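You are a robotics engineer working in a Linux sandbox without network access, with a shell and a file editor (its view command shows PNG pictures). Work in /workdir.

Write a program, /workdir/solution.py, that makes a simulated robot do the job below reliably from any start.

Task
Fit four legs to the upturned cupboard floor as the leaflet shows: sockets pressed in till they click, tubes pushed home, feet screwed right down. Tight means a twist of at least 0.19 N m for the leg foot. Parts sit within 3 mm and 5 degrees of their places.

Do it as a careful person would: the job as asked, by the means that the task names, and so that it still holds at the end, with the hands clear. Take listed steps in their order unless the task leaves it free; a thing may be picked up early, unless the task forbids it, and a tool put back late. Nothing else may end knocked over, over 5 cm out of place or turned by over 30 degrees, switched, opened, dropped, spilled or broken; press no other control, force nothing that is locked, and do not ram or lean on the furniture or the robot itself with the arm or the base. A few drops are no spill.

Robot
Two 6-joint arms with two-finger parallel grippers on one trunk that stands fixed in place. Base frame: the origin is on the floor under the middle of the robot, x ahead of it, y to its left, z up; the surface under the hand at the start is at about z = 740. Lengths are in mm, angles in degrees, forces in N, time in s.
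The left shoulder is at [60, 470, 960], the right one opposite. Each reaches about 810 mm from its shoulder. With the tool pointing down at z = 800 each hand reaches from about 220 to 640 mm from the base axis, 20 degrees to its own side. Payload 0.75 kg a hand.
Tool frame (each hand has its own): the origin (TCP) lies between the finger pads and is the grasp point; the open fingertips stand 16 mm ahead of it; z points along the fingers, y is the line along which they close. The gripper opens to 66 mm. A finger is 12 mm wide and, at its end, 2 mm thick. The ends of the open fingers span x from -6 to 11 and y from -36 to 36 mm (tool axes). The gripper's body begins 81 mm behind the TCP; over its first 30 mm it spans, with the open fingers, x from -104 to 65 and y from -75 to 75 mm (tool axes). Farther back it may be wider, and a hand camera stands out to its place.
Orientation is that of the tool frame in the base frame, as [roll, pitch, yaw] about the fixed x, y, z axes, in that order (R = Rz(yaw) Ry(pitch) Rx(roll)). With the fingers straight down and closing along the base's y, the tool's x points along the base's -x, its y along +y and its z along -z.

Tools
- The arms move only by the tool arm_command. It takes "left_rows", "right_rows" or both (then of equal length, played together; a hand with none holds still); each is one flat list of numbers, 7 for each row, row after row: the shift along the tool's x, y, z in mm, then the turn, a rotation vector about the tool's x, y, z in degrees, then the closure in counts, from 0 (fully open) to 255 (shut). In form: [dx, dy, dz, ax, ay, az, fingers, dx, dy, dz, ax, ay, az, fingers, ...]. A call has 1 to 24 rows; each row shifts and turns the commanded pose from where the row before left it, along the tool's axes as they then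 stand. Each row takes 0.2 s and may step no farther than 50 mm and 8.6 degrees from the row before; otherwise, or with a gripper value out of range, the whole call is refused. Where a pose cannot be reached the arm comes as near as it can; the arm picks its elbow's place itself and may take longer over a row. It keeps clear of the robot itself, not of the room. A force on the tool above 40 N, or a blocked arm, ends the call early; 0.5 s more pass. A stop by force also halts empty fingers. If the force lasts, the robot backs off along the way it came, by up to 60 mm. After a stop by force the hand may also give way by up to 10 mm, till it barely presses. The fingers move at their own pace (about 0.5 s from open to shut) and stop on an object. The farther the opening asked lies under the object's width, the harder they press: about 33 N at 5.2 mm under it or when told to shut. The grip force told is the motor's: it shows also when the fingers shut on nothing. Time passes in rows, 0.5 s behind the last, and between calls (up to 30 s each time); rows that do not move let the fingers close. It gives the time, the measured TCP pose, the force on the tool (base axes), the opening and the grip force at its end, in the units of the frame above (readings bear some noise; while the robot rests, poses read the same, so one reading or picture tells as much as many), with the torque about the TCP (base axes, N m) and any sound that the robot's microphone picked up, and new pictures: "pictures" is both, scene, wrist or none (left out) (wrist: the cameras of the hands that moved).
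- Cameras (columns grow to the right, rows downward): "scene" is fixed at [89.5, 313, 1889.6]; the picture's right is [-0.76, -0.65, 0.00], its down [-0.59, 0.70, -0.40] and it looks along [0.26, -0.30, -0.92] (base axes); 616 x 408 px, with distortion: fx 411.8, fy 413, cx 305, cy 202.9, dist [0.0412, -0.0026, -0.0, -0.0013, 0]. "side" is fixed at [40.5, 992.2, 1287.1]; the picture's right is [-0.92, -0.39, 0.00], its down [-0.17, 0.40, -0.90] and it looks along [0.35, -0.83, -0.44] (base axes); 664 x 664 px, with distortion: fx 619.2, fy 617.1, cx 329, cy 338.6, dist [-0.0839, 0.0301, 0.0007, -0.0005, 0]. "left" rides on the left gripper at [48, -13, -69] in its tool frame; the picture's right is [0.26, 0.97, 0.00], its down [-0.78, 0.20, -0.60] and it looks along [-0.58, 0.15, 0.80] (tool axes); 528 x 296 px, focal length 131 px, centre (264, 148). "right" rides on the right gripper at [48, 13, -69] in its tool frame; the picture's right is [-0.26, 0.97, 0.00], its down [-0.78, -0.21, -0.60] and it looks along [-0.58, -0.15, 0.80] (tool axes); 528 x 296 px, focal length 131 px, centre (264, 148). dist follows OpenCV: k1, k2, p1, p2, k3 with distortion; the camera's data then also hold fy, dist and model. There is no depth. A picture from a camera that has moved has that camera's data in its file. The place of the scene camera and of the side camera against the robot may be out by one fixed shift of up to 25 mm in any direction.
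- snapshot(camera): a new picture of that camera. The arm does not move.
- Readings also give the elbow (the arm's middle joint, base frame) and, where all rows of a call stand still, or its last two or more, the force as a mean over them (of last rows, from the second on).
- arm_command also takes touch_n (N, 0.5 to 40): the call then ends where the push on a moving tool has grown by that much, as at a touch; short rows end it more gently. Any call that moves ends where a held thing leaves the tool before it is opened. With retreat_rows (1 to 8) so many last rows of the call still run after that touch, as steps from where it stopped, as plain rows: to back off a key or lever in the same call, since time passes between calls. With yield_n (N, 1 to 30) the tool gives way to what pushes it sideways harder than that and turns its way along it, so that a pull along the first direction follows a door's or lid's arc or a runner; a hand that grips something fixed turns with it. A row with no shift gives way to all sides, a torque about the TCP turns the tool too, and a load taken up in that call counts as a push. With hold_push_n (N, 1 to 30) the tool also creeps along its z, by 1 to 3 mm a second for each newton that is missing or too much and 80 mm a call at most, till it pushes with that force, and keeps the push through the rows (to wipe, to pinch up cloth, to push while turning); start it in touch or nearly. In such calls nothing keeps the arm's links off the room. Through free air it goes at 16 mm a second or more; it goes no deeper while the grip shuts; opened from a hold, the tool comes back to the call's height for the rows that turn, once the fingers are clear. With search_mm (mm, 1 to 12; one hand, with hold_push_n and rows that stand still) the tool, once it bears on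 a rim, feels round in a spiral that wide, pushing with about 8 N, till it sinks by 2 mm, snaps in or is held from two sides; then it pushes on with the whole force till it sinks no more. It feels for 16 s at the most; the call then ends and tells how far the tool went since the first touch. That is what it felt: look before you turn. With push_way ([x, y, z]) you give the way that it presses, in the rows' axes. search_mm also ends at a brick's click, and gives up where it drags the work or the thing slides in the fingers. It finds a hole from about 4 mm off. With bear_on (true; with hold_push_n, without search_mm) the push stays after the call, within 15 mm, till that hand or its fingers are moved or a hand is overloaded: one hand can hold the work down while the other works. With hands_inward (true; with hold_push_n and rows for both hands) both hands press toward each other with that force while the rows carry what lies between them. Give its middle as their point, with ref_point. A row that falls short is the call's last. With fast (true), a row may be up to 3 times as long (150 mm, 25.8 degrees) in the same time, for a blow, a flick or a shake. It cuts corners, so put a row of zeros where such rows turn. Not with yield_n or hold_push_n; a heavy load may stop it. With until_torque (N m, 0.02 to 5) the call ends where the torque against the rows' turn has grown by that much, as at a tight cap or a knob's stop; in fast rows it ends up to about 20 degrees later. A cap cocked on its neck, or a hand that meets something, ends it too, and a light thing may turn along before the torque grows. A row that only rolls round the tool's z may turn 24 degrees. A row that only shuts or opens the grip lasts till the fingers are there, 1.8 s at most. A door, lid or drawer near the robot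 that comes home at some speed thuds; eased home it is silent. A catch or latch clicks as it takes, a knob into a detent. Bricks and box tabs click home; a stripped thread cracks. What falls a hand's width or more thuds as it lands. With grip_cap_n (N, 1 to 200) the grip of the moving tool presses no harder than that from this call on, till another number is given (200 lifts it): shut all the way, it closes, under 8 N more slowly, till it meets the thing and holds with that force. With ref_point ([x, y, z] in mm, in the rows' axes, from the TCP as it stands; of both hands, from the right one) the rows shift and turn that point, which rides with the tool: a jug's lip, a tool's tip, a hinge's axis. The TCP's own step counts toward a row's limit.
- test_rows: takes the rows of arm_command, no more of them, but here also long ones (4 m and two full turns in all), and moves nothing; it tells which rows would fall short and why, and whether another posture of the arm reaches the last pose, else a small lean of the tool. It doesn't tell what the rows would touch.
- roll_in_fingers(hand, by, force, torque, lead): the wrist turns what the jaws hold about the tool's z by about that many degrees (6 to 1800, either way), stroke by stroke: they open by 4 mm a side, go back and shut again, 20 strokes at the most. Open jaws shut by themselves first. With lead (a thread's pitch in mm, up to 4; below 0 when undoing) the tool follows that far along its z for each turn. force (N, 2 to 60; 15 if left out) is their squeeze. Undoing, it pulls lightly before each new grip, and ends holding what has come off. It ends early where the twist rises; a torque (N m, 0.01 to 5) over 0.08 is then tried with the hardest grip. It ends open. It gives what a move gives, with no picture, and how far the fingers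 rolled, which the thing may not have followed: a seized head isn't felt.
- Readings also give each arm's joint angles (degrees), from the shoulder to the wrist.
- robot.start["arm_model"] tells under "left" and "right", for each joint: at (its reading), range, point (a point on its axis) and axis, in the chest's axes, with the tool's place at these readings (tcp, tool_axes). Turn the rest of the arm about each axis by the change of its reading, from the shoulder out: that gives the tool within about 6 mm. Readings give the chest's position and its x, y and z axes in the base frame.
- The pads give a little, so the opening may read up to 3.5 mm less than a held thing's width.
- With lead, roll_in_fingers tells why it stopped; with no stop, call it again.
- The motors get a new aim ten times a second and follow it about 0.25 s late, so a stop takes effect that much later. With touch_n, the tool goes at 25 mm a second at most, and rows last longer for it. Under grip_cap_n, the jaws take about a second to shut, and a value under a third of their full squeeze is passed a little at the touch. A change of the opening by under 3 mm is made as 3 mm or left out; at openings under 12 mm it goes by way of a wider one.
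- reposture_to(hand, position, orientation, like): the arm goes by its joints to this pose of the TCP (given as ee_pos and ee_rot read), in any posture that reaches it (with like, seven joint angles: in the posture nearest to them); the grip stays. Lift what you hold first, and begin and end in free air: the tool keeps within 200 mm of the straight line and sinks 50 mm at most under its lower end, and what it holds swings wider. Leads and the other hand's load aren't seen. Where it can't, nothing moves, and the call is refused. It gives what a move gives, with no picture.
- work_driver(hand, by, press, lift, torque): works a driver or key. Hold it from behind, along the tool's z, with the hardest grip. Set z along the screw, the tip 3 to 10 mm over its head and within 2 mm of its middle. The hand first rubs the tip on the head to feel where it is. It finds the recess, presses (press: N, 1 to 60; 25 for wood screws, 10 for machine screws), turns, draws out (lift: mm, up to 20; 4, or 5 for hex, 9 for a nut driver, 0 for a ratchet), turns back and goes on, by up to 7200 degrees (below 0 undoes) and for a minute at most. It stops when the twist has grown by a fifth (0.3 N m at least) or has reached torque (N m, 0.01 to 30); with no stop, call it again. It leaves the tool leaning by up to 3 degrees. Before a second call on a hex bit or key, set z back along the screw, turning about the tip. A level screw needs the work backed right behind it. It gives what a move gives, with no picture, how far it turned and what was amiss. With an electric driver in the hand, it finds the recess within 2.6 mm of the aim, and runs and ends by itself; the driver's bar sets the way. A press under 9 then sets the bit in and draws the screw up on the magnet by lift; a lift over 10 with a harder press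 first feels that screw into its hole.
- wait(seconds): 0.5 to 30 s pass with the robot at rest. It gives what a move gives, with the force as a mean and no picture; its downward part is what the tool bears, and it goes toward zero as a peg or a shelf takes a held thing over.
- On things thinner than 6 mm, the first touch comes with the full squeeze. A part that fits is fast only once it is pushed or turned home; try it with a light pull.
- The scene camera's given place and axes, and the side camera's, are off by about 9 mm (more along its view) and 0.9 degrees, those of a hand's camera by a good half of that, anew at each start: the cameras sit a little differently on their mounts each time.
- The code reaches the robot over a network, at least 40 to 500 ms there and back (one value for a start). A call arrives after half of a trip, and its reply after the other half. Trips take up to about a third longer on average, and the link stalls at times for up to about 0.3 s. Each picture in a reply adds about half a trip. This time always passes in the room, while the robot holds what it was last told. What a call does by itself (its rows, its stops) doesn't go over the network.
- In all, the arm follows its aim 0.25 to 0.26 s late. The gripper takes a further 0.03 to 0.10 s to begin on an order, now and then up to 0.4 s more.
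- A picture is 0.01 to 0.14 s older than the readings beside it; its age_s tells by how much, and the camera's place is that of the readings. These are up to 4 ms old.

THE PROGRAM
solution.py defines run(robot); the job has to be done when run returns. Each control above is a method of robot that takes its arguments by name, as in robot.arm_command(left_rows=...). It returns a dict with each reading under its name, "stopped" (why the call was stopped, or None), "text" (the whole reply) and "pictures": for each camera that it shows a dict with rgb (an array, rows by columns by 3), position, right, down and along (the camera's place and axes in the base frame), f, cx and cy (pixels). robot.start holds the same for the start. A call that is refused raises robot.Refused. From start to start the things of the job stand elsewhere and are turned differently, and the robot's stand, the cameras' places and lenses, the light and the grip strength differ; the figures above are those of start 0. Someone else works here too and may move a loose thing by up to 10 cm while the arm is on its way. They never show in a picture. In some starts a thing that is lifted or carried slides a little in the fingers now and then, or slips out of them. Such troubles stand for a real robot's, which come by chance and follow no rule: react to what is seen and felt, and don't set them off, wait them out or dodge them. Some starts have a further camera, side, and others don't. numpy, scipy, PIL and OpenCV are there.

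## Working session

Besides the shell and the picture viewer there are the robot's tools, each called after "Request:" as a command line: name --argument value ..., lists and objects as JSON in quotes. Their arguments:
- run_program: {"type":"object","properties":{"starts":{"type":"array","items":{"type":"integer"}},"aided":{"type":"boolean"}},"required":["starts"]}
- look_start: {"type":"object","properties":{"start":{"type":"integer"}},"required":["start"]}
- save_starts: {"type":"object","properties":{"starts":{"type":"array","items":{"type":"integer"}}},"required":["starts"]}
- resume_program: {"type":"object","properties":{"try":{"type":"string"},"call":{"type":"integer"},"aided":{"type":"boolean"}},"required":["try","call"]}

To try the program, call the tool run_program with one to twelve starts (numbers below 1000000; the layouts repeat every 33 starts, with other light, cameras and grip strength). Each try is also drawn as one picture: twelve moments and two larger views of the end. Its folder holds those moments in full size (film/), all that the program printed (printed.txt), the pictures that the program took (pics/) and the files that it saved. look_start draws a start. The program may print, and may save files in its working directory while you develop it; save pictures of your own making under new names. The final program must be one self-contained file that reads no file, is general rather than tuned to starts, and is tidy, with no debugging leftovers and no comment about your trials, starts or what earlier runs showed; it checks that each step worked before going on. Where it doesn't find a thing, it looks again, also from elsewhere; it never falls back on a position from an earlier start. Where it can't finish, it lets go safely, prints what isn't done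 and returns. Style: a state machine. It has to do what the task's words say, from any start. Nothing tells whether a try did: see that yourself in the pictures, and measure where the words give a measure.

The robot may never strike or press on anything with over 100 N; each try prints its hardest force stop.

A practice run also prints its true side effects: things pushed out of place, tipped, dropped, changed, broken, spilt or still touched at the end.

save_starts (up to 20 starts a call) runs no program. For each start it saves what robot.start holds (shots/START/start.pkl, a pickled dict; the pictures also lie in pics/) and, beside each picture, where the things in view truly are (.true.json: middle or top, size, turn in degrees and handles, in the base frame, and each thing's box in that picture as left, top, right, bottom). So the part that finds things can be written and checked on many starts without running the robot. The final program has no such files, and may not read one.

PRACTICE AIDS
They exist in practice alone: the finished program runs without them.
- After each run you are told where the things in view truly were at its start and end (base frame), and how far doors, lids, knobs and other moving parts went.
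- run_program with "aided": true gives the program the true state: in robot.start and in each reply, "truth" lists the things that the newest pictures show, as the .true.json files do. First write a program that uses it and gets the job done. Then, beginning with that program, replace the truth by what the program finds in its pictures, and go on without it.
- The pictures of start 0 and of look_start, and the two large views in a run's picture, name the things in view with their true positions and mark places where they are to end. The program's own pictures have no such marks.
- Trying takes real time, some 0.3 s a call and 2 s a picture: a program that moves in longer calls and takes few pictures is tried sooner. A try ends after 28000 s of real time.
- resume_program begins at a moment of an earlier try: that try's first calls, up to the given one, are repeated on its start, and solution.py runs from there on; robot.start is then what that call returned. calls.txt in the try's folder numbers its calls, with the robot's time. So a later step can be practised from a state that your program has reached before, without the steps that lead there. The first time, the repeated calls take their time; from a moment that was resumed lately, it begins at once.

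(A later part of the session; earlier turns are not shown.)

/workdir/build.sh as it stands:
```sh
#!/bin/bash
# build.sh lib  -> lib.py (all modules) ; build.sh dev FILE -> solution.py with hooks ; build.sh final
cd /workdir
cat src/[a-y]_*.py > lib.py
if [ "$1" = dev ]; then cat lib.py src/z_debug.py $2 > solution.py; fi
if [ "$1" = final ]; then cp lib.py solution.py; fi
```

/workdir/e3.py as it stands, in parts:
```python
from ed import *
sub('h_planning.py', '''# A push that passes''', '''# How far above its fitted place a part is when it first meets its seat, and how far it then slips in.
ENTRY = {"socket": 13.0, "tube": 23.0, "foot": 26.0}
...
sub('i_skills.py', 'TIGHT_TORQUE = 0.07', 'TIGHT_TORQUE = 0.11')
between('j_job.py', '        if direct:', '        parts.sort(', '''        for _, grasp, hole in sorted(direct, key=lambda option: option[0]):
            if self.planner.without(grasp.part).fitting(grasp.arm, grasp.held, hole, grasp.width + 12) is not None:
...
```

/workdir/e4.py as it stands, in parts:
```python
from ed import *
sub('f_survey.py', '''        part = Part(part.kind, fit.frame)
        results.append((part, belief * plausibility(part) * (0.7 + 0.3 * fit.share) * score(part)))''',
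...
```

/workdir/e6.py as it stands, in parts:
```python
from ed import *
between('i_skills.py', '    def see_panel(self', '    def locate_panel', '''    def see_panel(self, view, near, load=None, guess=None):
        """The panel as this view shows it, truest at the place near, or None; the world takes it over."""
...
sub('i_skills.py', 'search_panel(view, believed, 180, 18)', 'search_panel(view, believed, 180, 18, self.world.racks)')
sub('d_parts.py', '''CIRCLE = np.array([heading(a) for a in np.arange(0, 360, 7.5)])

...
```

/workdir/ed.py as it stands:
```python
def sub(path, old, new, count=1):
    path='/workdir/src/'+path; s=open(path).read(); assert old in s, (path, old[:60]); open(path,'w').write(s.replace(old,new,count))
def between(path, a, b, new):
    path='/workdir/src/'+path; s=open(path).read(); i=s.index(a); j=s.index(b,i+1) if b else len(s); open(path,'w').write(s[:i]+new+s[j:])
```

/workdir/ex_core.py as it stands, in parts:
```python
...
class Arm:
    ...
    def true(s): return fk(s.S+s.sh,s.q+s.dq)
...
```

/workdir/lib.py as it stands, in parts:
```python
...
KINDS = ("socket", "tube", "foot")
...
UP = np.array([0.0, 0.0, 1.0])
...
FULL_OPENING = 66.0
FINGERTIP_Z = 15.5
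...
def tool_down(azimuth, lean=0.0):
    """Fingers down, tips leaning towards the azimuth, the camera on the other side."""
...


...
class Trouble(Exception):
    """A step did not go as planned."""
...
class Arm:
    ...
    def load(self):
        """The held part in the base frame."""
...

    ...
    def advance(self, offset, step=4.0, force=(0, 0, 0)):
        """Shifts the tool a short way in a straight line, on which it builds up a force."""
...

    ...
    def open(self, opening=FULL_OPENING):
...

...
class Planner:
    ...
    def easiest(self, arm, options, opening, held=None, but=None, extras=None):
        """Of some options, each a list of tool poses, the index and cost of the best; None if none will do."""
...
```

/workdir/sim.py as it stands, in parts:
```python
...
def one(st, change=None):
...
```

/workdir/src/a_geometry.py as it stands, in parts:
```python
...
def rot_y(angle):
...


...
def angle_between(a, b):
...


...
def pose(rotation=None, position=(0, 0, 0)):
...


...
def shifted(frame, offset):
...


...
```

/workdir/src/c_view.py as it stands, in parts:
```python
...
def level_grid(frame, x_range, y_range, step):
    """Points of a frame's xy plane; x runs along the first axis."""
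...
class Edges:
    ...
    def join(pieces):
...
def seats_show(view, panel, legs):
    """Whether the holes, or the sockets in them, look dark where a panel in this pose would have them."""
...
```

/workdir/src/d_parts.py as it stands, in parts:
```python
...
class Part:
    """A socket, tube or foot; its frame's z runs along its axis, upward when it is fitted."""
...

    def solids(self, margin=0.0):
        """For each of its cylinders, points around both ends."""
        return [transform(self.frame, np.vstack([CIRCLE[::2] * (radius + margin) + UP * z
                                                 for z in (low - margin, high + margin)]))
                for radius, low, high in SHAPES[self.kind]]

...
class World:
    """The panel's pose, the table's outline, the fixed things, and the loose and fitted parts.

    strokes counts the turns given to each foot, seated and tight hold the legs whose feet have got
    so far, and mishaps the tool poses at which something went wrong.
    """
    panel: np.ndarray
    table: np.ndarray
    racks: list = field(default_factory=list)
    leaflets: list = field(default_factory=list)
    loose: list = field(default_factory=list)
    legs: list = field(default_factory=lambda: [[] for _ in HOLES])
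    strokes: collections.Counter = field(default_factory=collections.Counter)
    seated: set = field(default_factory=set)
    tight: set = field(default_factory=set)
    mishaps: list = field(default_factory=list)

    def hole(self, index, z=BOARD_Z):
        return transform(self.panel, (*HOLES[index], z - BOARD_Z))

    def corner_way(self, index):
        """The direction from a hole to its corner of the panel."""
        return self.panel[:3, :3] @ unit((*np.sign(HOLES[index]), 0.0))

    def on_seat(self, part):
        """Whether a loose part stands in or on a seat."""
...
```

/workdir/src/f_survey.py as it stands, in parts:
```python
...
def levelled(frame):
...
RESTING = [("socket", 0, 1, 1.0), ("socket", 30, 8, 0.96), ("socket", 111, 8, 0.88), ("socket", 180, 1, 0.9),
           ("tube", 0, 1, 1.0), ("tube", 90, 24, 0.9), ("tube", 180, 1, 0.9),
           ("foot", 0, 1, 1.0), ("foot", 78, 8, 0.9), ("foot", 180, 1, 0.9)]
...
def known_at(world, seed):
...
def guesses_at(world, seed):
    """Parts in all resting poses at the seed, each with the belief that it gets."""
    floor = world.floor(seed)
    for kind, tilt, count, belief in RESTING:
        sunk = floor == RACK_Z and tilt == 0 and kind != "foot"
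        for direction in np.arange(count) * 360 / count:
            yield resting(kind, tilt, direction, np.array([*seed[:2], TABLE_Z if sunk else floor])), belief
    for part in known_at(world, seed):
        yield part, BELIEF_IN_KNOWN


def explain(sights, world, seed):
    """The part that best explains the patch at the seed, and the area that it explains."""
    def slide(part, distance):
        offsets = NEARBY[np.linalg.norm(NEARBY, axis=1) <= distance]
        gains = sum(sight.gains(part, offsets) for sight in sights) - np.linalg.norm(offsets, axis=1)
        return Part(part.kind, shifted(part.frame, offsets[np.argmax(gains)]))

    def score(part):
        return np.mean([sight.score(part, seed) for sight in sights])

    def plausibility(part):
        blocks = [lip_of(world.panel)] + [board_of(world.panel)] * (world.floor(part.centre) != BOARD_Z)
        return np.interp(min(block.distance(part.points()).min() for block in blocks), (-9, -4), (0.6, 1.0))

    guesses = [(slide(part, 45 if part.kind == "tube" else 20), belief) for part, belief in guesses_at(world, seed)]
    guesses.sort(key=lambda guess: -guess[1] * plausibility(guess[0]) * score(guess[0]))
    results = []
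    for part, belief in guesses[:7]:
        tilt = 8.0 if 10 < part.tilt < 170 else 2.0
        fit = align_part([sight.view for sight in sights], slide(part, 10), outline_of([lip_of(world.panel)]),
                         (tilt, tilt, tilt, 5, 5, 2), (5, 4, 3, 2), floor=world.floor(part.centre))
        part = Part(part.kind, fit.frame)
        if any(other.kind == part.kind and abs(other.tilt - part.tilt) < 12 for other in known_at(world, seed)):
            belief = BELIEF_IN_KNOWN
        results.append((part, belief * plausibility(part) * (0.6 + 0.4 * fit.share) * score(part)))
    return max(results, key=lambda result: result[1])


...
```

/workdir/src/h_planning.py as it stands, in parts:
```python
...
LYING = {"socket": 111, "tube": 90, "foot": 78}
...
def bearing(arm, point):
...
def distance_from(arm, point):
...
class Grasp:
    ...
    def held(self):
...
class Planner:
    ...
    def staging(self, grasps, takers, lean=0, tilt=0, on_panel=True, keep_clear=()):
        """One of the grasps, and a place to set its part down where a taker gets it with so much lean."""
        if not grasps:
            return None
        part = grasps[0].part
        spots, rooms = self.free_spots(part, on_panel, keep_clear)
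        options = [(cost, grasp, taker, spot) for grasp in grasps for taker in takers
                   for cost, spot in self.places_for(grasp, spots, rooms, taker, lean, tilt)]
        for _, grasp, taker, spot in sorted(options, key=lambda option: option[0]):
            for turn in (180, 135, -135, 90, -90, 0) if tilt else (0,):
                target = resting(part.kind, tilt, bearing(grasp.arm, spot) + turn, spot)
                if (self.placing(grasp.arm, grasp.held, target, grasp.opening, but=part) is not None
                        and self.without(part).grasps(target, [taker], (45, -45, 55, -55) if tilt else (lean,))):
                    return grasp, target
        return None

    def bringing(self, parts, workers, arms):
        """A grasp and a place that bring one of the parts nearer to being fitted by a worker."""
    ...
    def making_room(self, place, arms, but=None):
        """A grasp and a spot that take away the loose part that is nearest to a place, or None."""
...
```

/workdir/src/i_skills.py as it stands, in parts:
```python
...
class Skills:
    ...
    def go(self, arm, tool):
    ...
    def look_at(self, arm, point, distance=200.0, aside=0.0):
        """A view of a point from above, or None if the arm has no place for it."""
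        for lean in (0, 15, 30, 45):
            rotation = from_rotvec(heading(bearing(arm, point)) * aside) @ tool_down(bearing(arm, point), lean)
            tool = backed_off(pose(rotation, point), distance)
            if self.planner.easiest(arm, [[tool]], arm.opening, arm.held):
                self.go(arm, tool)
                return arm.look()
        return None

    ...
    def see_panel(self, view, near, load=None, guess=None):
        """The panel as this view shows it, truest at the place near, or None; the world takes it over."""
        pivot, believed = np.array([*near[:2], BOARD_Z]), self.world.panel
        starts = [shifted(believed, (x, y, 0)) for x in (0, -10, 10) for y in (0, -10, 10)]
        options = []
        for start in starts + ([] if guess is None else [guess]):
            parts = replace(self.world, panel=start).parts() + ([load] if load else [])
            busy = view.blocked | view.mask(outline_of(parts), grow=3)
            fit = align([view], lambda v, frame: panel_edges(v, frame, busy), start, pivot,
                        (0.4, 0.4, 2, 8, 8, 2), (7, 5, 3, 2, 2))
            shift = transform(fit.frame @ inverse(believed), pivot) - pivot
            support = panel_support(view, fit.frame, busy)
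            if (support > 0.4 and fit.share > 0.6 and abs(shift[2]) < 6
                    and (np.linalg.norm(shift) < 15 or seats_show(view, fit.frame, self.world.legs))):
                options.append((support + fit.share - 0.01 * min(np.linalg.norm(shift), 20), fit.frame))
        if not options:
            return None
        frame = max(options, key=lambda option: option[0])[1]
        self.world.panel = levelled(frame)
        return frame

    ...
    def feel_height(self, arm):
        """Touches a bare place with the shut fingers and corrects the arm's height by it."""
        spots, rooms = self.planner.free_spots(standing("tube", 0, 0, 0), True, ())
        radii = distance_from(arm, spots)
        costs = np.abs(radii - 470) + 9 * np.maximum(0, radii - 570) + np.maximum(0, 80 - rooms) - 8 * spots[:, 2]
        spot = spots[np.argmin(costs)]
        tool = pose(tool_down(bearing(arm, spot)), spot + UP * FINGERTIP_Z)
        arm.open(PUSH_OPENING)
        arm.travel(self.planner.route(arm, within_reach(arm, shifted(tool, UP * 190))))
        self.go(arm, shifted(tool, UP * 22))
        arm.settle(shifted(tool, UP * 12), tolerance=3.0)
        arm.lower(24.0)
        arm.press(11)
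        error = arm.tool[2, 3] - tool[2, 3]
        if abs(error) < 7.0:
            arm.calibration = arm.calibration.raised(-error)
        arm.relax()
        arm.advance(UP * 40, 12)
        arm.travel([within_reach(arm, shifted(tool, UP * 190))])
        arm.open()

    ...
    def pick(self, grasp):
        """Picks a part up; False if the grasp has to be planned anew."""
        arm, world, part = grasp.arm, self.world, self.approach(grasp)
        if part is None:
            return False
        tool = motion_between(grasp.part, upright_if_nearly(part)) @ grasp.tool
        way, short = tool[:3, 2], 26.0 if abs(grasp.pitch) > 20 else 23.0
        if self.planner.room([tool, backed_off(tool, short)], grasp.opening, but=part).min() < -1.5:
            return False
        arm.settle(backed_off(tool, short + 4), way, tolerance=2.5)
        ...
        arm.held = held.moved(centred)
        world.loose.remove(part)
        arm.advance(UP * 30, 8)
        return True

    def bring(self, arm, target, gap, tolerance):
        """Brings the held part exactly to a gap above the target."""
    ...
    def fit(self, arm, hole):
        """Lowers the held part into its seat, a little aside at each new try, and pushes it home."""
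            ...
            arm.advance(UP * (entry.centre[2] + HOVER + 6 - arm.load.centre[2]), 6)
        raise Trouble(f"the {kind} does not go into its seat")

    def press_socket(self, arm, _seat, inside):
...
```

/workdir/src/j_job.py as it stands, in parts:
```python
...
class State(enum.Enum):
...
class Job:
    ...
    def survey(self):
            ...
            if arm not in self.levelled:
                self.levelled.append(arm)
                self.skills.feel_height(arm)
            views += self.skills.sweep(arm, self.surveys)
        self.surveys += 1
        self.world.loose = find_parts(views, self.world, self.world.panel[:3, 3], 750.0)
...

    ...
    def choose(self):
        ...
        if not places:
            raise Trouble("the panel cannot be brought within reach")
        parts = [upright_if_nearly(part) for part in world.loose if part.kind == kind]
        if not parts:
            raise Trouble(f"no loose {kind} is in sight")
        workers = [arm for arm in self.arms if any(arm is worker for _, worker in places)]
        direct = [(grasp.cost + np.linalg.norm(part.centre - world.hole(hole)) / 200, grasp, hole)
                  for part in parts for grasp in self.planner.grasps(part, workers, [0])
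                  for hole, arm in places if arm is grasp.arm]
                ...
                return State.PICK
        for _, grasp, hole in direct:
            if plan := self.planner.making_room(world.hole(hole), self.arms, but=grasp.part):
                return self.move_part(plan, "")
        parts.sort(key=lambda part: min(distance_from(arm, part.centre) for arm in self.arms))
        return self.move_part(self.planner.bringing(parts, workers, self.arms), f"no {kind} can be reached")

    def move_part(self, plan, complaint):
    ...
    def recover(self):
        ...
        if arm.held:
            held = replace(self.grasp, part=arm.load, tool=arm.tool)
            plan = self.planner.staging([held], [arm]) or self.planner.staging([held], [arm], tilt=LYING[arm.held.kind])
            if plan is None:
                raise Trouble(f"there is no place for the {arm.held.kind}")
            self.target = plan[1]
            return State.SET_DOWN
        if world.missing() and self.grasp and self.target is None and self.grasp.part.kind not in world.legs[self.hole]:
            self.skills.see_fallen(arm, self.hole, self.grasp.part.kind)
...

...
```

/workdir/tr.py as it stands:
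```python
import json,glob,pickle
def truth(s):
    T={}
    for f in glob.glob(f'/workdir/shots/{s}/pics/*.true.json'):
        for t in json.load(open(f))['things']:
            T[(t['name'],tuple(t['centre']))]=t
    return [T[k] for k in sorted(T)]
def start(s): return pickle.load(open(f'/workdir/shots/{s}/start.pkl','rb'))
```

```bash
cd /workdir && cat > e7.py <<'EOF'
from ed import *
sub('i_skills.py', '''        starts = [shifted(believed, (x, y, 0)) for x in (0, -10, 10) for y in (0, -10, 10)]
        options = []
        for start in starts + ([] if guess is None else [guess]):
''', '''        steps = level_grid(pose(), (-1, 2), (-1, 2), 1).reshape(-1, 3)
        starts = [shifted(believed, 10 * step) for step in steps]
        if guess is not None:
            starts += [shifted(guess, 24 * step) for step in steps]
        options = []
        for start in starts:
''')
sub('i_skills.py', '''            if (support > 0.4 and fit.share > 0.6 and abs(shift[2]) < 6
                    and (np.linalg.norm(shift) < 15 or seats_show(view, fit.frame, self.world.legs))):
''', '''            as_believed = guess is None and np.linalg.norm(shift) < 15
            if (support > 0.4 and fit.share > 0.6 and abs(shift[2]) < 6
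                    and (as_believed or seats_show(view, fit.frame, self.world.legs))):
''')
sub('i_skills.py', '''            if self.planner.easiest(arm, [[tool]], arm.opening, arm.held):
                self.go(arm, tool)
''', '''            if self.planner.easiest(arm, [[tool]], arm.opening if arm.held else FULL_OPENING, arm.held):
                self.go(arm, tool)
                if arm.closure and not arm.held:
                    arm.open()
''')
EOF
python3 e7.py && ./build.sh lib && sed -i 's/e<20/e<29/' t31.py && (OMP_NUM_THREADS=1 python3 t31.py 5 10 15 30 & OMP_NUM_THREADS=1 python3 t31.py 28 20 23 4 8; wait) | sed 's/np.True_/T/g; s/np.False_/F/g'
```

```text
[(('none', False, False), 12), (('none', False, True), 5), (('none', True, True), 1), (('ok', False, False), 88), (('ok', False, True), 55), (('ok', True, False), 20), (('ok', True, True), 11)]
[(23, 110, (-100, 0), 'none', None, 12, 66), (23, 337, (-100, 0), 'none', None, 74, 39), (4, 1166, (-100, 0), 'none', None, 55, 19), (4, 1168, (-100, 0), 'none', None, 55, 19)]
[(('none', False, False), 8), (('ok', False, False), 112), (('ok', False, True), 50), (('ok', True, False), 24), (('ok', True, True), 10)]
[(5, 218, (-100, 0), 'none', None, 35, 4), (5, 1097, (-100, 0), 'none', None, 55, 4)]
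```

```bash
cd /workdir && python3 - <<'EOF'
import json,glob,collections
C=collections.Counter(); odd=collections.defaultdict(list)
for d in sorted(glob.glob('shots/*'),key=lambda d:int(d.split('/')[-1])):
    seen={}
    for f in glob.glob(d+'/pics/*.true.json'):
        T=json.load(open(f)); T=T if isinstance(T,list) else T['things']
        for t in T: seen[(t['name'],tuple(round(x) for x in t['centre']))]=t
    for (n,c),t in seen.items():
        k=n.split()[-1]
        if k in('socket','tube','foot'):
            C[k,round(t['tilt']/10)*10]+=1
            if t['tilt']>5: odd[int(d.split('/')[-1])].append((k,t['tilt'],c))
print(len(glob.glob('shots/*')),C); print(dict(odd))
EOF
grep -n "TROUBLE" runs/039_*/log.txt | cut -c1-150
```

```text
33 Counter({('tube', 0): 132, ('foot', 0): 132, ('socket', 0): 105, ('socket', 30): 24, ('socket', 10): 3})
{3: [('socket', 29, (296, 395, 761)), ('socket', 29, (654, 386, 761))], 4: [('socket', 30, (504, 294, 761))], 5: [('socket', 29, (711, 384, 761))], 6: [('socket', 30, (663, 360, 761))], 7: [('socket', 30, (287, 352, 761))], 8: [('socket', 29, (329, 294, 761))], 9: [('socket', 30, (511, 345, 761))], 11: [('socket', 30, (657, 300, 761))], 12: [('socket', 34, (282, 294, 760)), ('socket', 6, (571, 341, 761))], 14: [('socket', 30, (310, 391, 761))], 15: [('socket', 29, (507, 495, 761))], 16: [('socket', 29, (287, 279, 761))], 17: [('socket', 30, (570, 399, 761))], 18: [('socket', 30, (594, 342, 761))], 20: [('socket', 30, (603, 351, 761))], 22: [('socket', 30, (417, 390, 761))], 23: [('socket', 29, (659, 355, 761))], 26: [('socket', 29, (359, 489, 761)), ('socket', 6, (471, 492, 761))], 29: [('socket', 30, (331, 291, 761))], 30: [('socket', 6, (599, 394, 761)), ('socket', 30, (699, 388, 761))], 32: [('socket', 29, (326, 389, 761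)), ('socket', 30, (418, 395, 761)), ('socket', 29, (511, 395, 761))]}
runs/039_start10/log.txt:1243:!!! TROUBLE the fingers did not get down around the foot
runs/039_start15/log.txt:1545:!!! TROUBLE the fingers did not get down behind the panel
runs/039_start20/log.txt:280:!!! TROUBLE stopped in row 5 (left hand): the force on the tool passed its limit at 40 N (the readings are from after the
runs/039_start20/log.txt:1376:!!! TROUBLE no loose foot is in sight
runs/039_start20/log.txt:1661:!!! TROUBLE stopped in row 3 (right hand): the force on the tool passed its limit at 40 N (the readings are from after t
runs/039_start23/log.txt:457:!!! TROUBLE no posture for fitting the socket
runs/039_start26/log.txt:267:!!! TROUBLE the fingers did not close on the socket as they should
runs/039_start26/log.txt:514:!!! TROUBLE no loose socket is in sight
runs/039_start26/log.txt:613:!!! TROUBLE no loose socket is in sight
runs/039_start26/log.txt:678:!!! TROUBLE no loose socket is in sight
runs/039_start26/log.txt:750:!!! TROUBLE no loose socket is in sight
runs/039_start26/log.txt:824:!!! TROUBLE no loose socket is in sight
runs/039_start26/log.txt:890:!!! TROUBLE no loose socket is in sight
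runs/039_start28/log.txt:1034:!!! TROUBLE the fingers did not get down around the foot
runs/039_start30/log.txt:124:!!! TROUBLE no free way for the right hand
runs/039_start30/log.txt:1624:!!! TROUBLE stopped in row 5 (right hand): the arm was blocked (hand on something outside); the commanded pose is now th
runs/039_start4/log.txt:1509:!!! TROUBLE stopped in row 4 (left hand): the force on the tool passed its limit at 43 N (the readings are from after the
runs/039_start4/log.txt:1586:!!! TROUBLE stopped in row 7 (left hand): the force on the tool passed its limit at 40 N (the readings are from after the
runs/039_start4/log.txt:1625:!!! TROUBLE stopped in row 6 (left hand): the force on the tool passed its limit at 47 N (the readings are from after the
runs/039_start4/log.txt:1655:!!! TROUBLE stopped in row 3 (left hand): the force on the tool passed its limit at 43 N (the readings are from after the
runs/039_start4/log.txt:1694:!!! TROUBLE stopped in row 5 (left hand): the force on the tool passed its limit at 45 N (the readings are from after the
runs/039_start4/log.txt:1750:!!! TROUBLE stopped in row 4 (left hand): the held thing left the tool; the commanded pose is now the measured one
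runs/039_start4/log.txt:1780:!!! TROUBLE stopped in row 3 (left hand): the force on the tool passed its limit at 50 N (the readings are from after the
runs/039_start5/log.txt:701:!!! TROUBLE no loose tube is in sight
runs/039_start8/log.txt:195:!!! TROUBLE no posture for setting the tube down
runs/039_start8/log.txt:871:!!! TROUBLE the tube does not go into its seat
runs/039_start8/log.txt:1060:!!! TROUBLE the tube does not go into its seat
runs/039_start8/log.txt:1245:!!! TROUBLE the tube does not go into its seat
runs/039_start8/log.txt:1415:!!! TROUBLE the tube does not go into its seat
runs/039_start8/log.txt:1598:!!! TROUBLE the tube does not go into its seat
runs/039_start8/log.txt:1775:!!! TROUBLE the tube does not go into its seat
```

```bash
cd /workdir && for s in 5 8 10 15 20 23 28 30 4; do echo -n "$s: "; awk '/=== PICK/{k=$8; p=$11} /shut<grip/{ if (k ~ /^tube/) {for(i=1;i<=NF;i++) if($i=="g") printf "%s/%s ", p, $(i+1)}} /=== SCREW/{k=""}' runs/039_start$s/log.txt; echo; done
```

```text
5: 
8: 
10: 
15: 
20: 
23: 
28: 
30: 
4: 
```

```bash
cd /workdir && python3 - <<'EOF'
import re
for s in (5,8,10,15,20,23,28,30,4):
    k=None; out=[]
    for l in open('runs/039_start%d/log.txt'%s):
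        if l.startswith('=== '):
            m=re.search(r'(sock|tube|foot)\(.*? t([\d.]+)\) pitch (-?\d+)',l); k=m.groups() if m and 'PICK' in l else None
        elif k and k[0]=='tube' and 'shut<grip' in l: out.append('t%s p%s g%s'%(k[1][:-2],k[2],re.search(r' g ([\d.]+)',l).group(1)))
    print(s,', '.join(out))
EOF
```

```text
5 
8 
10 
15 
20 
23 
28 
30 
4 
```

```bash
cd /workdir && grep -m3 -A14 "=== PICK.*tube" runs/039_start8/log.txt | cut -c1-170 | head -30
```

```text
=== PICK call 111 t 191 right tube(339.3,-282.0,801.7 t0.0) pitch 0 open 54 -> tube(460.0,-500.0,800.0 t0.0)
 112  200.6 r anchor<take_over           P  645.3 -494.7 964.1 z  14.1  -0.5 q6    2 F -10.9  -0.2  -3.2 M -0.06 e [ 0.1 -0.9 -1.1 -0.1  0.1 -0.1] g 65.5  
 113  201.8 r rest<open                  P  645.8 -495.2 964.4 z  14.2  -0.7 q6    2 F  -5.6   0.0  -1.5 M  0.08 e [ 0.1 -1.0 -1.0  0.1  0.1 -0.2] g 54.6  
 114  204.7 r travel<go                  P  339.8 -286.0 902.3 z  -0.3  -0.2 q6    5 F   7.2   3.1  -0.7 M  0.12 e [ 0.6 -0.7 -0.4  0.0 -0.4  0.7] g 54.6  
 115  205.5 r look<approach              P  339.7 -286.0 902.2 z  -0.3  -0.2 q6    5 F   6.9   3.9  -0.6 M  0.12 e [ 0.6 -0.7 -0.4  0.0 -0.4  0.7] g 54.6  
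       TRUE tube(348,-277,800.0 t0 y66) pane(460,-41,758.0 t0 y-90)
       find_parts 0.3s tube(344.8,-276.8,799.5 t178.5)
 116  207.0 r travel<go                  P  364.6 -323.4 956.3 z  -8.8  11.8 q6  -19 F  -0.6   0.3  -3.4 M -0.11 e [-0.2 -1.1 -0.7  0.3 -0.0 -0.5] g 54.6  
 117  207.8 r look<look_at               P  364.6 -323.3 956.6 z  -8.8  11.8 q6  -19 F  -0.5   0.6  -4.0 M -0.10 e [-0.2 -1.1 -0.6  0.3 -0.1 -0.5] g 54.6  
       TRUE tube(348,-277,800.0 t0 y66) pane(460,-41,758.0 t0 y-90)
 118  209.5 r travel<go                  P  310.0 -241.4 959.6 z   7.8 -12.2 q6   22 F   2.7   2.0   1.0 M  0.09 e [ 0.0 -0.8 -0.4 -0.4 -0.2  0.4] g 54.6  
 119  210.3 r look<look_at               P  310.1 -241.5 959.6 z   7.8 -12.2 q6   22 F   3.5   2.8  -0.5 M  0.05 e [ 0.0 -0.7 -0.4 -0.4 -0.2  0.4] g 54.6  
       TRUE tube(348,-277,800.0 t0 y66) pane(460,-41,758.0 t0 y-90)
       see_panel 0.1s (array([458.2, -30.1, 754.9]), array([-0.2,  0.4,  0.2]))
       find_parts 1.2s foot(356.5,-438.1,762.5 t1.4) tube(344.5,-277.0,801.9 t178.5) tube(282.4,-193.5,799.2 t0.4) tube(519.4,-390.9,797.5 t0.6)
--
=== PICK call 119 t 210 right tube(344.5,-277.0,801.9 t178.5) pitch 125 open 50 -> tube(500.0,-560.0,757.0 t90.0)
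 120  214.7 r anchor<take_over           P  310.2 -241.2 959.6 z   8.0 -12.1 q6   22 F   0.8   1.4   0.5 M -0.01 e [-0.0 -0.7 -0.5 -0.4 -0.0  0.3] g 54.6  
 121  215.9 r rest<open                  P  311.3 -242.0 960.0 z   8.3 -12.4 q6   23 F   1.4   0.9   0.0 M  0.09 e [-0.0 -0.7 -0.5  0.1 -0.1  0.2] g 49.5  
 122  218.4 r travel<go                  P  386.4 -264.8 882.2 z -44.2 -12.4 q6   15 F -10.8  -5.1   1.0 M -0.04 e [-0.0 -0.6 -0.5  0.2  0.4 -0.2] g 49.5  
 123  219.2 r look<approach              P  386.5 -264.8 882.2 z -44.2 -12.4 q6   15 F  -9.1  -4.6   1.1 M -0.07 e [-0.0 -0.6 -0.5  0.2  0.3 -0.2] g 49.5  
       TRUE tube(348,-277,800.0 t0 y66) pane(460,-41,758.0 t0 y-90)
       find_parts 0.2s tube(344.1,-276.0,802.3 t178.3)
 124  221.4 r hook<settle                P  370.2 -269.7 859.8 z -46.7 -12.6 q6   14 F  10.3   5.1  -3.2 M -0.10 e [ 0.3 -2.2  0.5  0.1 -0.1 -0.4] g 49.5  
 125  223.0 r hook<settle                P  368.7 -269.4 864.8 z -46.4 -12.4 q6   14 F   7.0   2.7  -3.6 M -0.05 e [ 0.4 -2.2  0.2 -0.0 -0.1 -0.2] g 49.5  
 126  223.8 r look<pick                  P  368.7 -269.3 865.0 z -46.4 -12.4 q6   14 F   6.8   3.2  -4.5 M -0.07 e [ 0.4 -2.2  0.2 -0.1 -0.1 -0.3] g 49.5  
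       TRUE tube(348,-277,800.0 t0 y66) pane(460,-41,758.0 t0 y-90)
       align_part tube(344.1,-275.8,802.3 t178.1) 96 0.71
 127  225.2 r advance<advance_to         P  363.3 -271.0 861.9 z -46.4 -12.4 q6   14 F  11.6   5.6  -3.8 M -0.09 e [ 0.4 -2.2  0.4 -0.0 -0.3 -0.4] g 49.5  
 128  226.6 r advance<advance_to         P  356.9 -272.7 858.8 z -46.4 -12.4 q6   14 F  10.7   5.4  -3.9 M -0.05 e [ 0.4 -1.9  0.1 -0.0 -0.2 -0.4] g 49.5  
```

```bash
cd /workdir && python3 - <<'EOF'
import re
for s in (5,8,10,15,20,23,28,30,4):
    k=None; out=[]; prev=''
    for l in open('runs/039_start%d/log.txt'%s):
        if l.startswith('=== '):
            m=re.search(r'(sock|tube|foot)\(.*? t([\d.]+)\) pitch (-?\d+)',l); k=m.groups() if m and 'PICK' in l else None
        elif k and k[0]=='tube' and 'advance<pick' in l: out.append('t%s p%s g%s'%(k[1][:-2],k[2],re.search(r' g ([\d.]+)',l).group(1)))
    print(s,', '.join(out))
EOF
```

```text
5 t0 p0 g32.0, t0 p0 g32.0, t0 p15 g32.0, t0 p0 g32.0, t0 p30 g32.0, t0 p0 g32.0
8 t178 p125 g31.5, t0 p0 g32.1, t92 p-45 g32.1, t0 p0 g32.0, t0 p0 g32.3, t0 p0 g32.3, t0 p0 g32.5, t0 p0 g32.1, t0 p0 g32.1, t0 p0 g32.1, t0 p0 g32.1, t0 p0 g32.1
10 t0 p0 g32.0, t0 p30 g32.0, t0 p0 g32.0, t0 p38 g32.0, t0 p0 g32.0, t0 p38 g32.0, t0 p0 g32.0
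15 t0 p0 g32.0, t0 p38 g32.0, t0 p0 g32.0, t0 p15 g32.4, t0 p0 g32.0, t0 p30 g32.0, t0 p0 g32.0
20 t0 p0 g32.2, t0 p0 g32.1, t0 p-15 g32.2, t0 p0 g32.1, t0 p15 g31.9, t0 p0 g32.1
23 t0 p0 g32.0, t0 p0 g32.3, t0 p0 g32.3, t0 p0 g32.0, t0 p0 g32.0, t0 p0 g32.3, t0 p0 g32.0
28 t0 p15 g32.0, t0 p0 g32.0, t0 p0 g32.0, t0 p0 g32.3, t0 p0 g32.0, t0 p0 g32.0, t0 p0 g32.3
30 t0 p0 g31.9, t0 p0 g32.1, t0 p-15 g32.1, t0 p0 g31.9, t0 p15 g32.1, t0 p0 g32.1, t0 p38 g32.1, t0 p0 g32.1
4 t0 p0 g32.0, t0 p0 g32.0, t0 p0 g32.0, t0 p0 g32.0, t0 p30 g32.0, t0 p0 g32.0
```

```bash
cd /workdir && cat > e8.py <<'EOF'
from ed import *
# feel_height
sub('i_skills.py', '''        spot = spots[np.argmin(costs)]
        tool = pose(tool_down(bearing(arm, spot)), spot + UP * FINGERTIP_Z)
        arm.open(PUSH_OPENING)
''', '''        order = np.argsort(costs)[:40]
        tools = [pose(tool_down(bearing(arm, spot)), spot + UP * FINGERTIP_Z) for spot in spots[order]]
        best = self.planner.easiest(arm, [[shifted(tool, UP * height) for height in (12, 60, 120)] for tool in tools],
                                    PUSH_OPENING, extras=list(costs[order] / 20))
        if best is None:
            return
        tool = tools[best[0]]
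        arm.open(PUSH_OPENING)
''')
sub('j_job.py', '''                self.levelled.append(arm)
                self.skills.feel_height(arm)
''', '''                self.skills.feel_height(arm)
                self.levelled.append(arm)
''')
# tubes that may be the wrong way round
sub('f_survey.py', '''("tube", 90, 24, 0.9), ("tube", 180, 1, 0.9),''', '''("tube", 90, 24, 0.9),''')
sub('d_parts.py', '''    def solids(self, margin=0.0):
        """For each of its''', '''    def flipped(self):
        return Part(self.kind, self.frame @ pose(rot_y(180)))

    def solids(self, margin=0.0):
        """For each of its''')
sub('f_survey.py', '''    return max(results, key=lambda result: result[1])
''', '''    part, area = max(results, key=lambda result: result[1])
    # The ends of a tube look much alike, so what is known of them is kept.
    if any(other.kind == part.kind == "tube" and other.axis @ part.axis < -0.9 for other in known_at(world, seed)):
        part = part.flipped()
    return part, area
''')
sub('f_survey.py', '''    for kind, tilt, count, belief in RESTING:
        sunk =''', '''    kinds = [kind for kind in KINDS if not all(kind in leg for leg in world.legs)] or KINDS
    for kind, tilt, count, belief in (way for way in RESTING if way[0] in kinds):
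        sunk =''')
sub('d_parts.py', '''    so far, and mishaps the tool poses at which something went wrong.''', '''    so far, mishaps the tool poses at which something went wrong, and toppled the kinds of parts that
    had to be stood up again.''')
sub('d_parts.py', '''    mishaps: list = field(default_factory=list)
''', '''    mishaps: list = field(default_factory=list)
    toppled: set = field(default_factory=set)
''')
sub('i_skills.py', '''        world.loose.remove(part)
        arm.advance(UP * 30, 8)
''', '''        world.loose.remove(part)
        if part.tilt > 60:
            world.toppled.add(part.kind)
        arm.advance(UP * 30, 8)
''')
sub('i_skills.py', '''        raise Trouble(f"the {kind} does not go into its seat")
''', '''        if kind == "tube" and kind in self.world.toppled:
            arm.held = arm.held.flipped()
        raise Trouble(f"the {kind} does not go into its seat")
''')
sub('h_planning.py', '''        for _, grasp, taker, spot in sorted(options, key=lambda option: option[0]):
''', '''        pitches = {0: (lean,), 180: (125, -125)}.get(tilt, (45, -45, 55, -55))
        for _, grasp, taker, spot in sorted(options, key=lambda option: option[0]):
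''')
sub('h_planning.py', '''[taker], (45, -45, 55, -55) if tilt else (lean,))):''', '''[taker], pitches)):''')
sub('j_job.py', '''            held = replace(self.grasp, part=arm.load, tool=arm.tool)
            plan = self.planner.staging([held], [arm]) or self.planner.staging([held], [arm], tilt=LYING[arm.held.kind])
            if plan is None:
                raise Trouble(f"there is no place for the {arm.held.kind}")
            self.target = plan[1]
            return State.SET_DOWN
''', '''            held = replace(self.grasp, part=arm.load, tool=arm.tool, pitch=angle_between(arm.held.axis, -UP))
            for tilt in (0, LYING[arm.held.kind], 180):
                if plan := self.planner.staging([held], [arm], tilt=tilt):
                    self.target = plan[1]
                    return State.SET_DOWN
            raise Trouble(f"there is no place for the {arm.held.kind}")
''')
sub('j_job.py', '''            raise Trouble("the panel cannot be brought within reach")
        parts =''', '''            raise Trouble("the panel cannot be brought within reach")
        return self.choose_part(kind, places)

    def choose_part(self, kind, places):
        """Plans a grasp that takes a part to one of the places, or else a move that prepares one."""
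        world = self.world
        parts =''')
sub('j_job.py', '''        for _, grasp, hole in direct:
            if plan := self.planner.making_room(world.hole(hole), self.arms, but=grasp.part):
                return self.move_part(plan, "")
        parts.sort(key=lambda part: min(distance_from(arm, part.centre) for arm in self.arms))
        return self.move_part(self.planner.bringing(parts, workers, self.arms), f"no {kind} can be reached")
''', '''        clearings = (self.planner.making_room(world.hole(hole), self.arms, but=grasp.part) for _, grasp, hole in direct)
        parts.sort(key=lambda part: min(distance_from(arm, part.centre) for arm in self.arms))
        plan = next(filter(None, clearings), None) or self.planner.bringing(parts, workers, self.arms)
        return self.move_part(plan, f"no {kind} can be reached")
''')
EOF
python3 e8.py && ./build.sh lib && cat sim.py | head -70; python3 seg.py 039_26 181 200 150
```

```text
"""Planner dry run: the skills teleport things, but plan all routes and postures."""
from tr import *
from t1 import *
import lib, sys, multiprocessing as mp
class Fake:
    class Refused(Exception): pass
    def __init__(s, st): s.start = start(st)
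def travel(self, route): self.q = np.array(route[-1]); self.aim = self.q.copy()
Arm.travel = travel; Arm.anchor = lambda s: None
def _open(s, o=66.): s.held = None; s.opening = o; s.closure = 0
Arm.open = _open
def put(arm, tool): arm.q = arm.calibration.joints(tool)
class Dry(Skills):
    log = []
    def pick(s, g):
        a = g.arm; a.open(g.opening); s.go(a, backed_off(g.tool, 55))
        part = min(s.world.loose, key=lambda p: np.linalg.norm(p.centre - g.part.centre)); s.world.loose.remove(part)
        a.held = g.held; a.opening = g.width; a.closure = 255; put(a, shifted(g.tool, UP * 30)); s.log.append('%s%s%s' % (a.side[0].upper(), part.kind[0], '(%d)' % g.pitch if g.pitch else '')); return True
    def set_down(s, a, target, opening):
        s.go(a, shifted(s.planner.placing(a, a.held, target, a.opening + 10), UP * 28)); put(a, backed_off(shifted(a.tool, -UP * 28), 45)); s.world.loose.append(target); a.open(opening); s.log[-1] += '>' + ('t' if target.tilt > 1 else '')
    def fit(s, a, hole):
        k = a.held.kind; s.carry_to_seat(a, hole); put(a, shifted(a.tool_for(standing(k, *s.world.hole(hole, FITTED_Z[k] + ENTRY[k]))), UP * 24))
        ang = angle_between(a.tool[:3, :2] @ a.calibration.given_mount[:2, 3], s.world.corner_way(hole))
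        put(a, shifted(a.tool, UP * (45 - 24 - ENTRY[k] + (4 if k == 'foot' else 0)))); a.open(); s.world.legs[hole].append(k); s.log[-1] += '%d' % hole + ('!%d' % ang if ang > 35 else '')
    def feel_height(s, a): pass
    def screw(s, a, hole):
        grip = s.world.hole(hole, FITTED_Z['foot'] + 12 + 15.5); tool = pose(tool_down(bearing(a, grip)) @ rot_z(-STROKE / 2), grip)
        if reach(a, backed_off(tool, 36)) is None: s.log[-1] += 'NOREACH'
        s.go(a, backed_off(tool, 36)); put(a, backed_off(tool, 24)); s.world.tight.add(hole)
    def locate_panel(s, a): s.look_at(a, s.world.panel[:3, 3], 230.)
    def slide_panel(s, p):
        a = p.arm; a.open(PUSH_OPENING); s.go(a, shifted(p.start, UP * 35)); put(a, shifted(p.end, UP * 35))
        c = transform(s.world.panel, CENTRE_OF_WEIGHT); tip = transform(p.tool, UP * 15); s.world.panel = about(c, rot_z(np.degrees(np.cross(tip - c, p.way)[2] / TURNING_AREA)), p.way) @ s.world.panel; s.log.append('slide%s%s(l%d s%d y%d r%d)' % (a.side[0].upper(), (s.world.panel - s.home)[:2, 3].round().astype(int).tolist(), angle_between(p.tool[:3, 2], -UP), p.slope, (p.end - s.world.panel)[1, 3], yaw_of(s.world.panel)))
    def look_at(s, arm, point, distance=200., aside=0.):
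        arm.look = lambda: None; return super().look_at(arm, point, distance, aside)
def world_of(st, rng, front=-183):
    T = truth(st); c = [t for t in T if 'panel' in t['name']][0]['centre']; P = flat_pose(c[0], c[1] + 11, 758, 0)
    W = World(P, transform(P, [(front, -654, -18), (500, -654, -18), (500, 638, -18), (front, 638, -18)]))
    W.racks = [Box(shifted(P, (9, y, -2)), (*-RACK_HALF, -16), (*RACK_HALF, 0)) for y in (270, -295)]
    W.leaflets = pickle.load(open('maps.pkl', 'rb'))[st].leaflets
    for t in T:
        k = t['name'].split()[-1]
        if k in KINDS and all(np.hypot(*(p.centre - t['centre'])[:2]) > 10 for p in W.loose):
            W.loose.append(resting(k, 30, rng.uniform(0, 360), np.array([*t['centre'][:2], 740.])) if t['tilt'] > 10 else standing(k, *t['centre'][:2], np.mean(t['foot_top_z'])))
    return W
def one(st, change=None):
    rng = np.random.default_rng(st); job = Job(Fake(st)); W = job.world = world_of(st, rng); job.home = W.panel; job.skills = Dry(W); job.skills.log = []; job.skills.home = W.panel; job.planner = job.skills.planner
    if change: change(W, rng)
    for a in job.arms: park(a)
    state = State.CHOOSE; t0 = time.time(); n = len(W.loose)
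    while state not in (State.DONE, State.RECOVER) and job.steps < 110: state = job.step(state)
    return '%2d %s n%d %.0fs %s %s' % (st, job.home[:2, 3].astype(int), n, time.time() - t0, ' '.join(job.skills.log), 'OK' if len(W.tight) == 4 and state is State.DONE else 'FAIL %s' % job.troubles)
if __name__ == '__main__':
    with mp.Pool(2) as p:
        for r in p.imap(one, [int(a) for a in sys.argv[1:]] or range(33)): print(r, flush=True)
 181 l advance<let_go P 427.1 311.6 826.4 z -1.3 1.7 q6 22 F -0.5 0.1 -4.4 M 0.04 e [-0.3 -1.6 -1.0 -0.2 0.2 -0.0] g 59.4
=== CHOOSE call 181 t 339
=== PICK call 181 t 339 left sock(361.6,484.2,760.4 t32.8) pitch 0 open 60 -> hole 1
 182 l anchor<take_over P 427.5 311.2 826.9 z -1.2 1.6 q6 22 F 0.2 0.4 -3.9 M 0.00 e [-0.3 -1.5 -0.9 -0.1 0.2 -0.1] g 59.4
 183 l rest<open P 427.7 311.1 827.2 z -1.1 1.6 q6 23 F 0.9 0.3 -3.8 M -0.03 e [-0.3 -1.5 -0.9 -0.1 0.2 -0.1] g 59.4
 184 l travel<go P 389.3 457.1 825.0 z -22.1 21.4 q6 27 F -7.0 1.4 0.5 M 0.07 e [-0.1 -0.2 -0.8 0.0 0.2 -0.2] g 59.4
 185 l look<approach P 389.5 457.1 825.0 z -22.1 21.4 q6 27 F -7.5 1.4 1.6 M 0.03 e [-0.1 -0.3 -0.7 0.0 0.1 -0.2] g 59.4
 TRUE sock(359,489,761.0 t29 y49) pane(510,159,758.0 t0 y-90)
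 find_parts 0.3s sock(362.7,485.1,761.8 t35.3)
 186 l hook<settle P 384.8 466.3 798.4 z -24.8 21.5 q6 27 F 1.7 -0.5 2.4 M 0.03 e [ 0.3 -0.1 -0.2 0.1 0.3 -0.1] g 59.4
 187 l trim<settle P 381.7 468.3 798.9 z -25.8 21.9 q6 27 F -0.9 -0.5 1.8 M -0.07 e [ 0.2 -0.4 -0.1 0.2 0.2 -0.2] g 59.4
 188 l look<pick P 381.6 468.5 798.9 z -25.8 21.9 q6 27 F -1.6 -0.0 2.3 M -0.04 e [ 0.2 -0.4 -0.2 0.2 0.2 -0.2] g 59.4
 TRUE sock(359,489,761.0 t29 y49) pane(510,159,758.0 t0 y-90)
 align_part sock(362.6,484.8,762.6 t34.3) 47 0.68
 189 l advance<advance_to P 380.1 470.6 792.6 z -25.2 22.1 q6 27 F 0.3 -0.6 2.5 M -0.01 e [ 0.4 -0.2 -0.1 -0.0 0.1 -0.1] g 59.4
 190 l trim<advance_to P 378.3 471.9 793.7 z -25.9 22.1 q6 27 F -0.6 -0.6 2.0 M -0.02 e [ 0.2 -0.3 -0.0 0.0 0.1 -0.1] g 59.4
 191 l advance<advance_to P 376.6 473.0 787.7 z -25.9 21.8 q6 27 F 1.3 -0.6 2.9 M -0.01 e [ 0.2 -0.5 0.2 0.3 -0.2 -0.3] g 59.4
 192 l advance<advance_to P 373.5 475.3 782.9 z -25.8 21.8 q6 27 F 1.1 -0.6 2.6 M 0.02 e [ 0.2 -0.3 0.0 0.3 -0.1 -0.4] g 59.4
 193 l advance<advance_to P 372.1 477.7 777.9 z -25.8 21.7 q6 26 F 2.7 -1.0 3.3 M -0.01 e [ 0.1 -0.5 0.3 0.4 -0.2 -0.4] g 59.4
 194 l rest<shut P 371.7 478.8 777.7 z -25.7 22.0 q6 26 F 1.0 -0.5 3.0 M -0.01 e [ 0.1 -0.4 0.1 0.0 -0.0 -0.3] g 0.0 thud
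!!! TROUBLE the fingers did not close on the socket as they should
=== RECOVER call 194 t 359
 195 l relax<get_clear P 371.9 478.9 777.6 z -25.7 22.0 q6 26 F -2.4 -0.3 -0.4 M 0.09 e [-0.2 -1.0 -0.6 0.0 -0.0 0.1] g 0.0
 196 l rest<get_clear P 372.1 478.9 777.7 z -25.7 22.0 q6 26 F -2.0 0.6 -0.5 M 0.06 e [-0.2 -1.0 -0.6 0.0 -0.1 0.1] g 0.0
 197 l rest<open P 372.7 477.9 777.7 z -25.6 21.8 q6 26 F -3.0 0.5 -0.3 M 0.02 e [-0.1 -1.0 -0.5 0.2 -0.0 0.1] g 16.1
 198 l travel<get_clear P 388.6 461.5 808.1 z -26.2 21.8 q6 27 F -0.8 0.9 -4.5 M -0.01 e [-0.1 -1.5 -0.9 0.1 0.6 0.3] g 16.1
 199 l anchor<get_clear P 388.9 461.4 808.5 z -26.2 21.8 q6 27 F -1.0 0.2 -4.1 M 0.03 e [-0.0 -1.5 -0.9 0.1 0.5 0.2] g 16.1
 200 l travel<go P 480.2 168.2 986.2 z -0.2 0.0 q6 3 F -1.9 0.9 0.9 M -0.11 e [-0.0 -0.8 -0.9 0.1 0.3 -0.4] g 16.1
```

```bash
cd /workdir && OMP_NUM_THREADS=1 python3 sim.py 2>&1 | awk '{print $1, $NF}' | tr '\n' ';' ; ./build.sh dev d1.py; cat d1.py; python3 -c "import solution"
```

```text
0 OK;1 OK;2 OK;3 OK;4 OK;5 OK;6 OK;7 OK;8 OK;9 OK;10 OK;11 OK;12 OK;13 OK;14 OK;15 OK;16 OK;17 OK;18 OK;19 OK;20 OK;21 OK;22 OK;23 OK;24 OK;25 OK;26 OK;27 OK;28 OK;29 OK;30 OK;31 OK;32 OK;DEV.most = 6
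```

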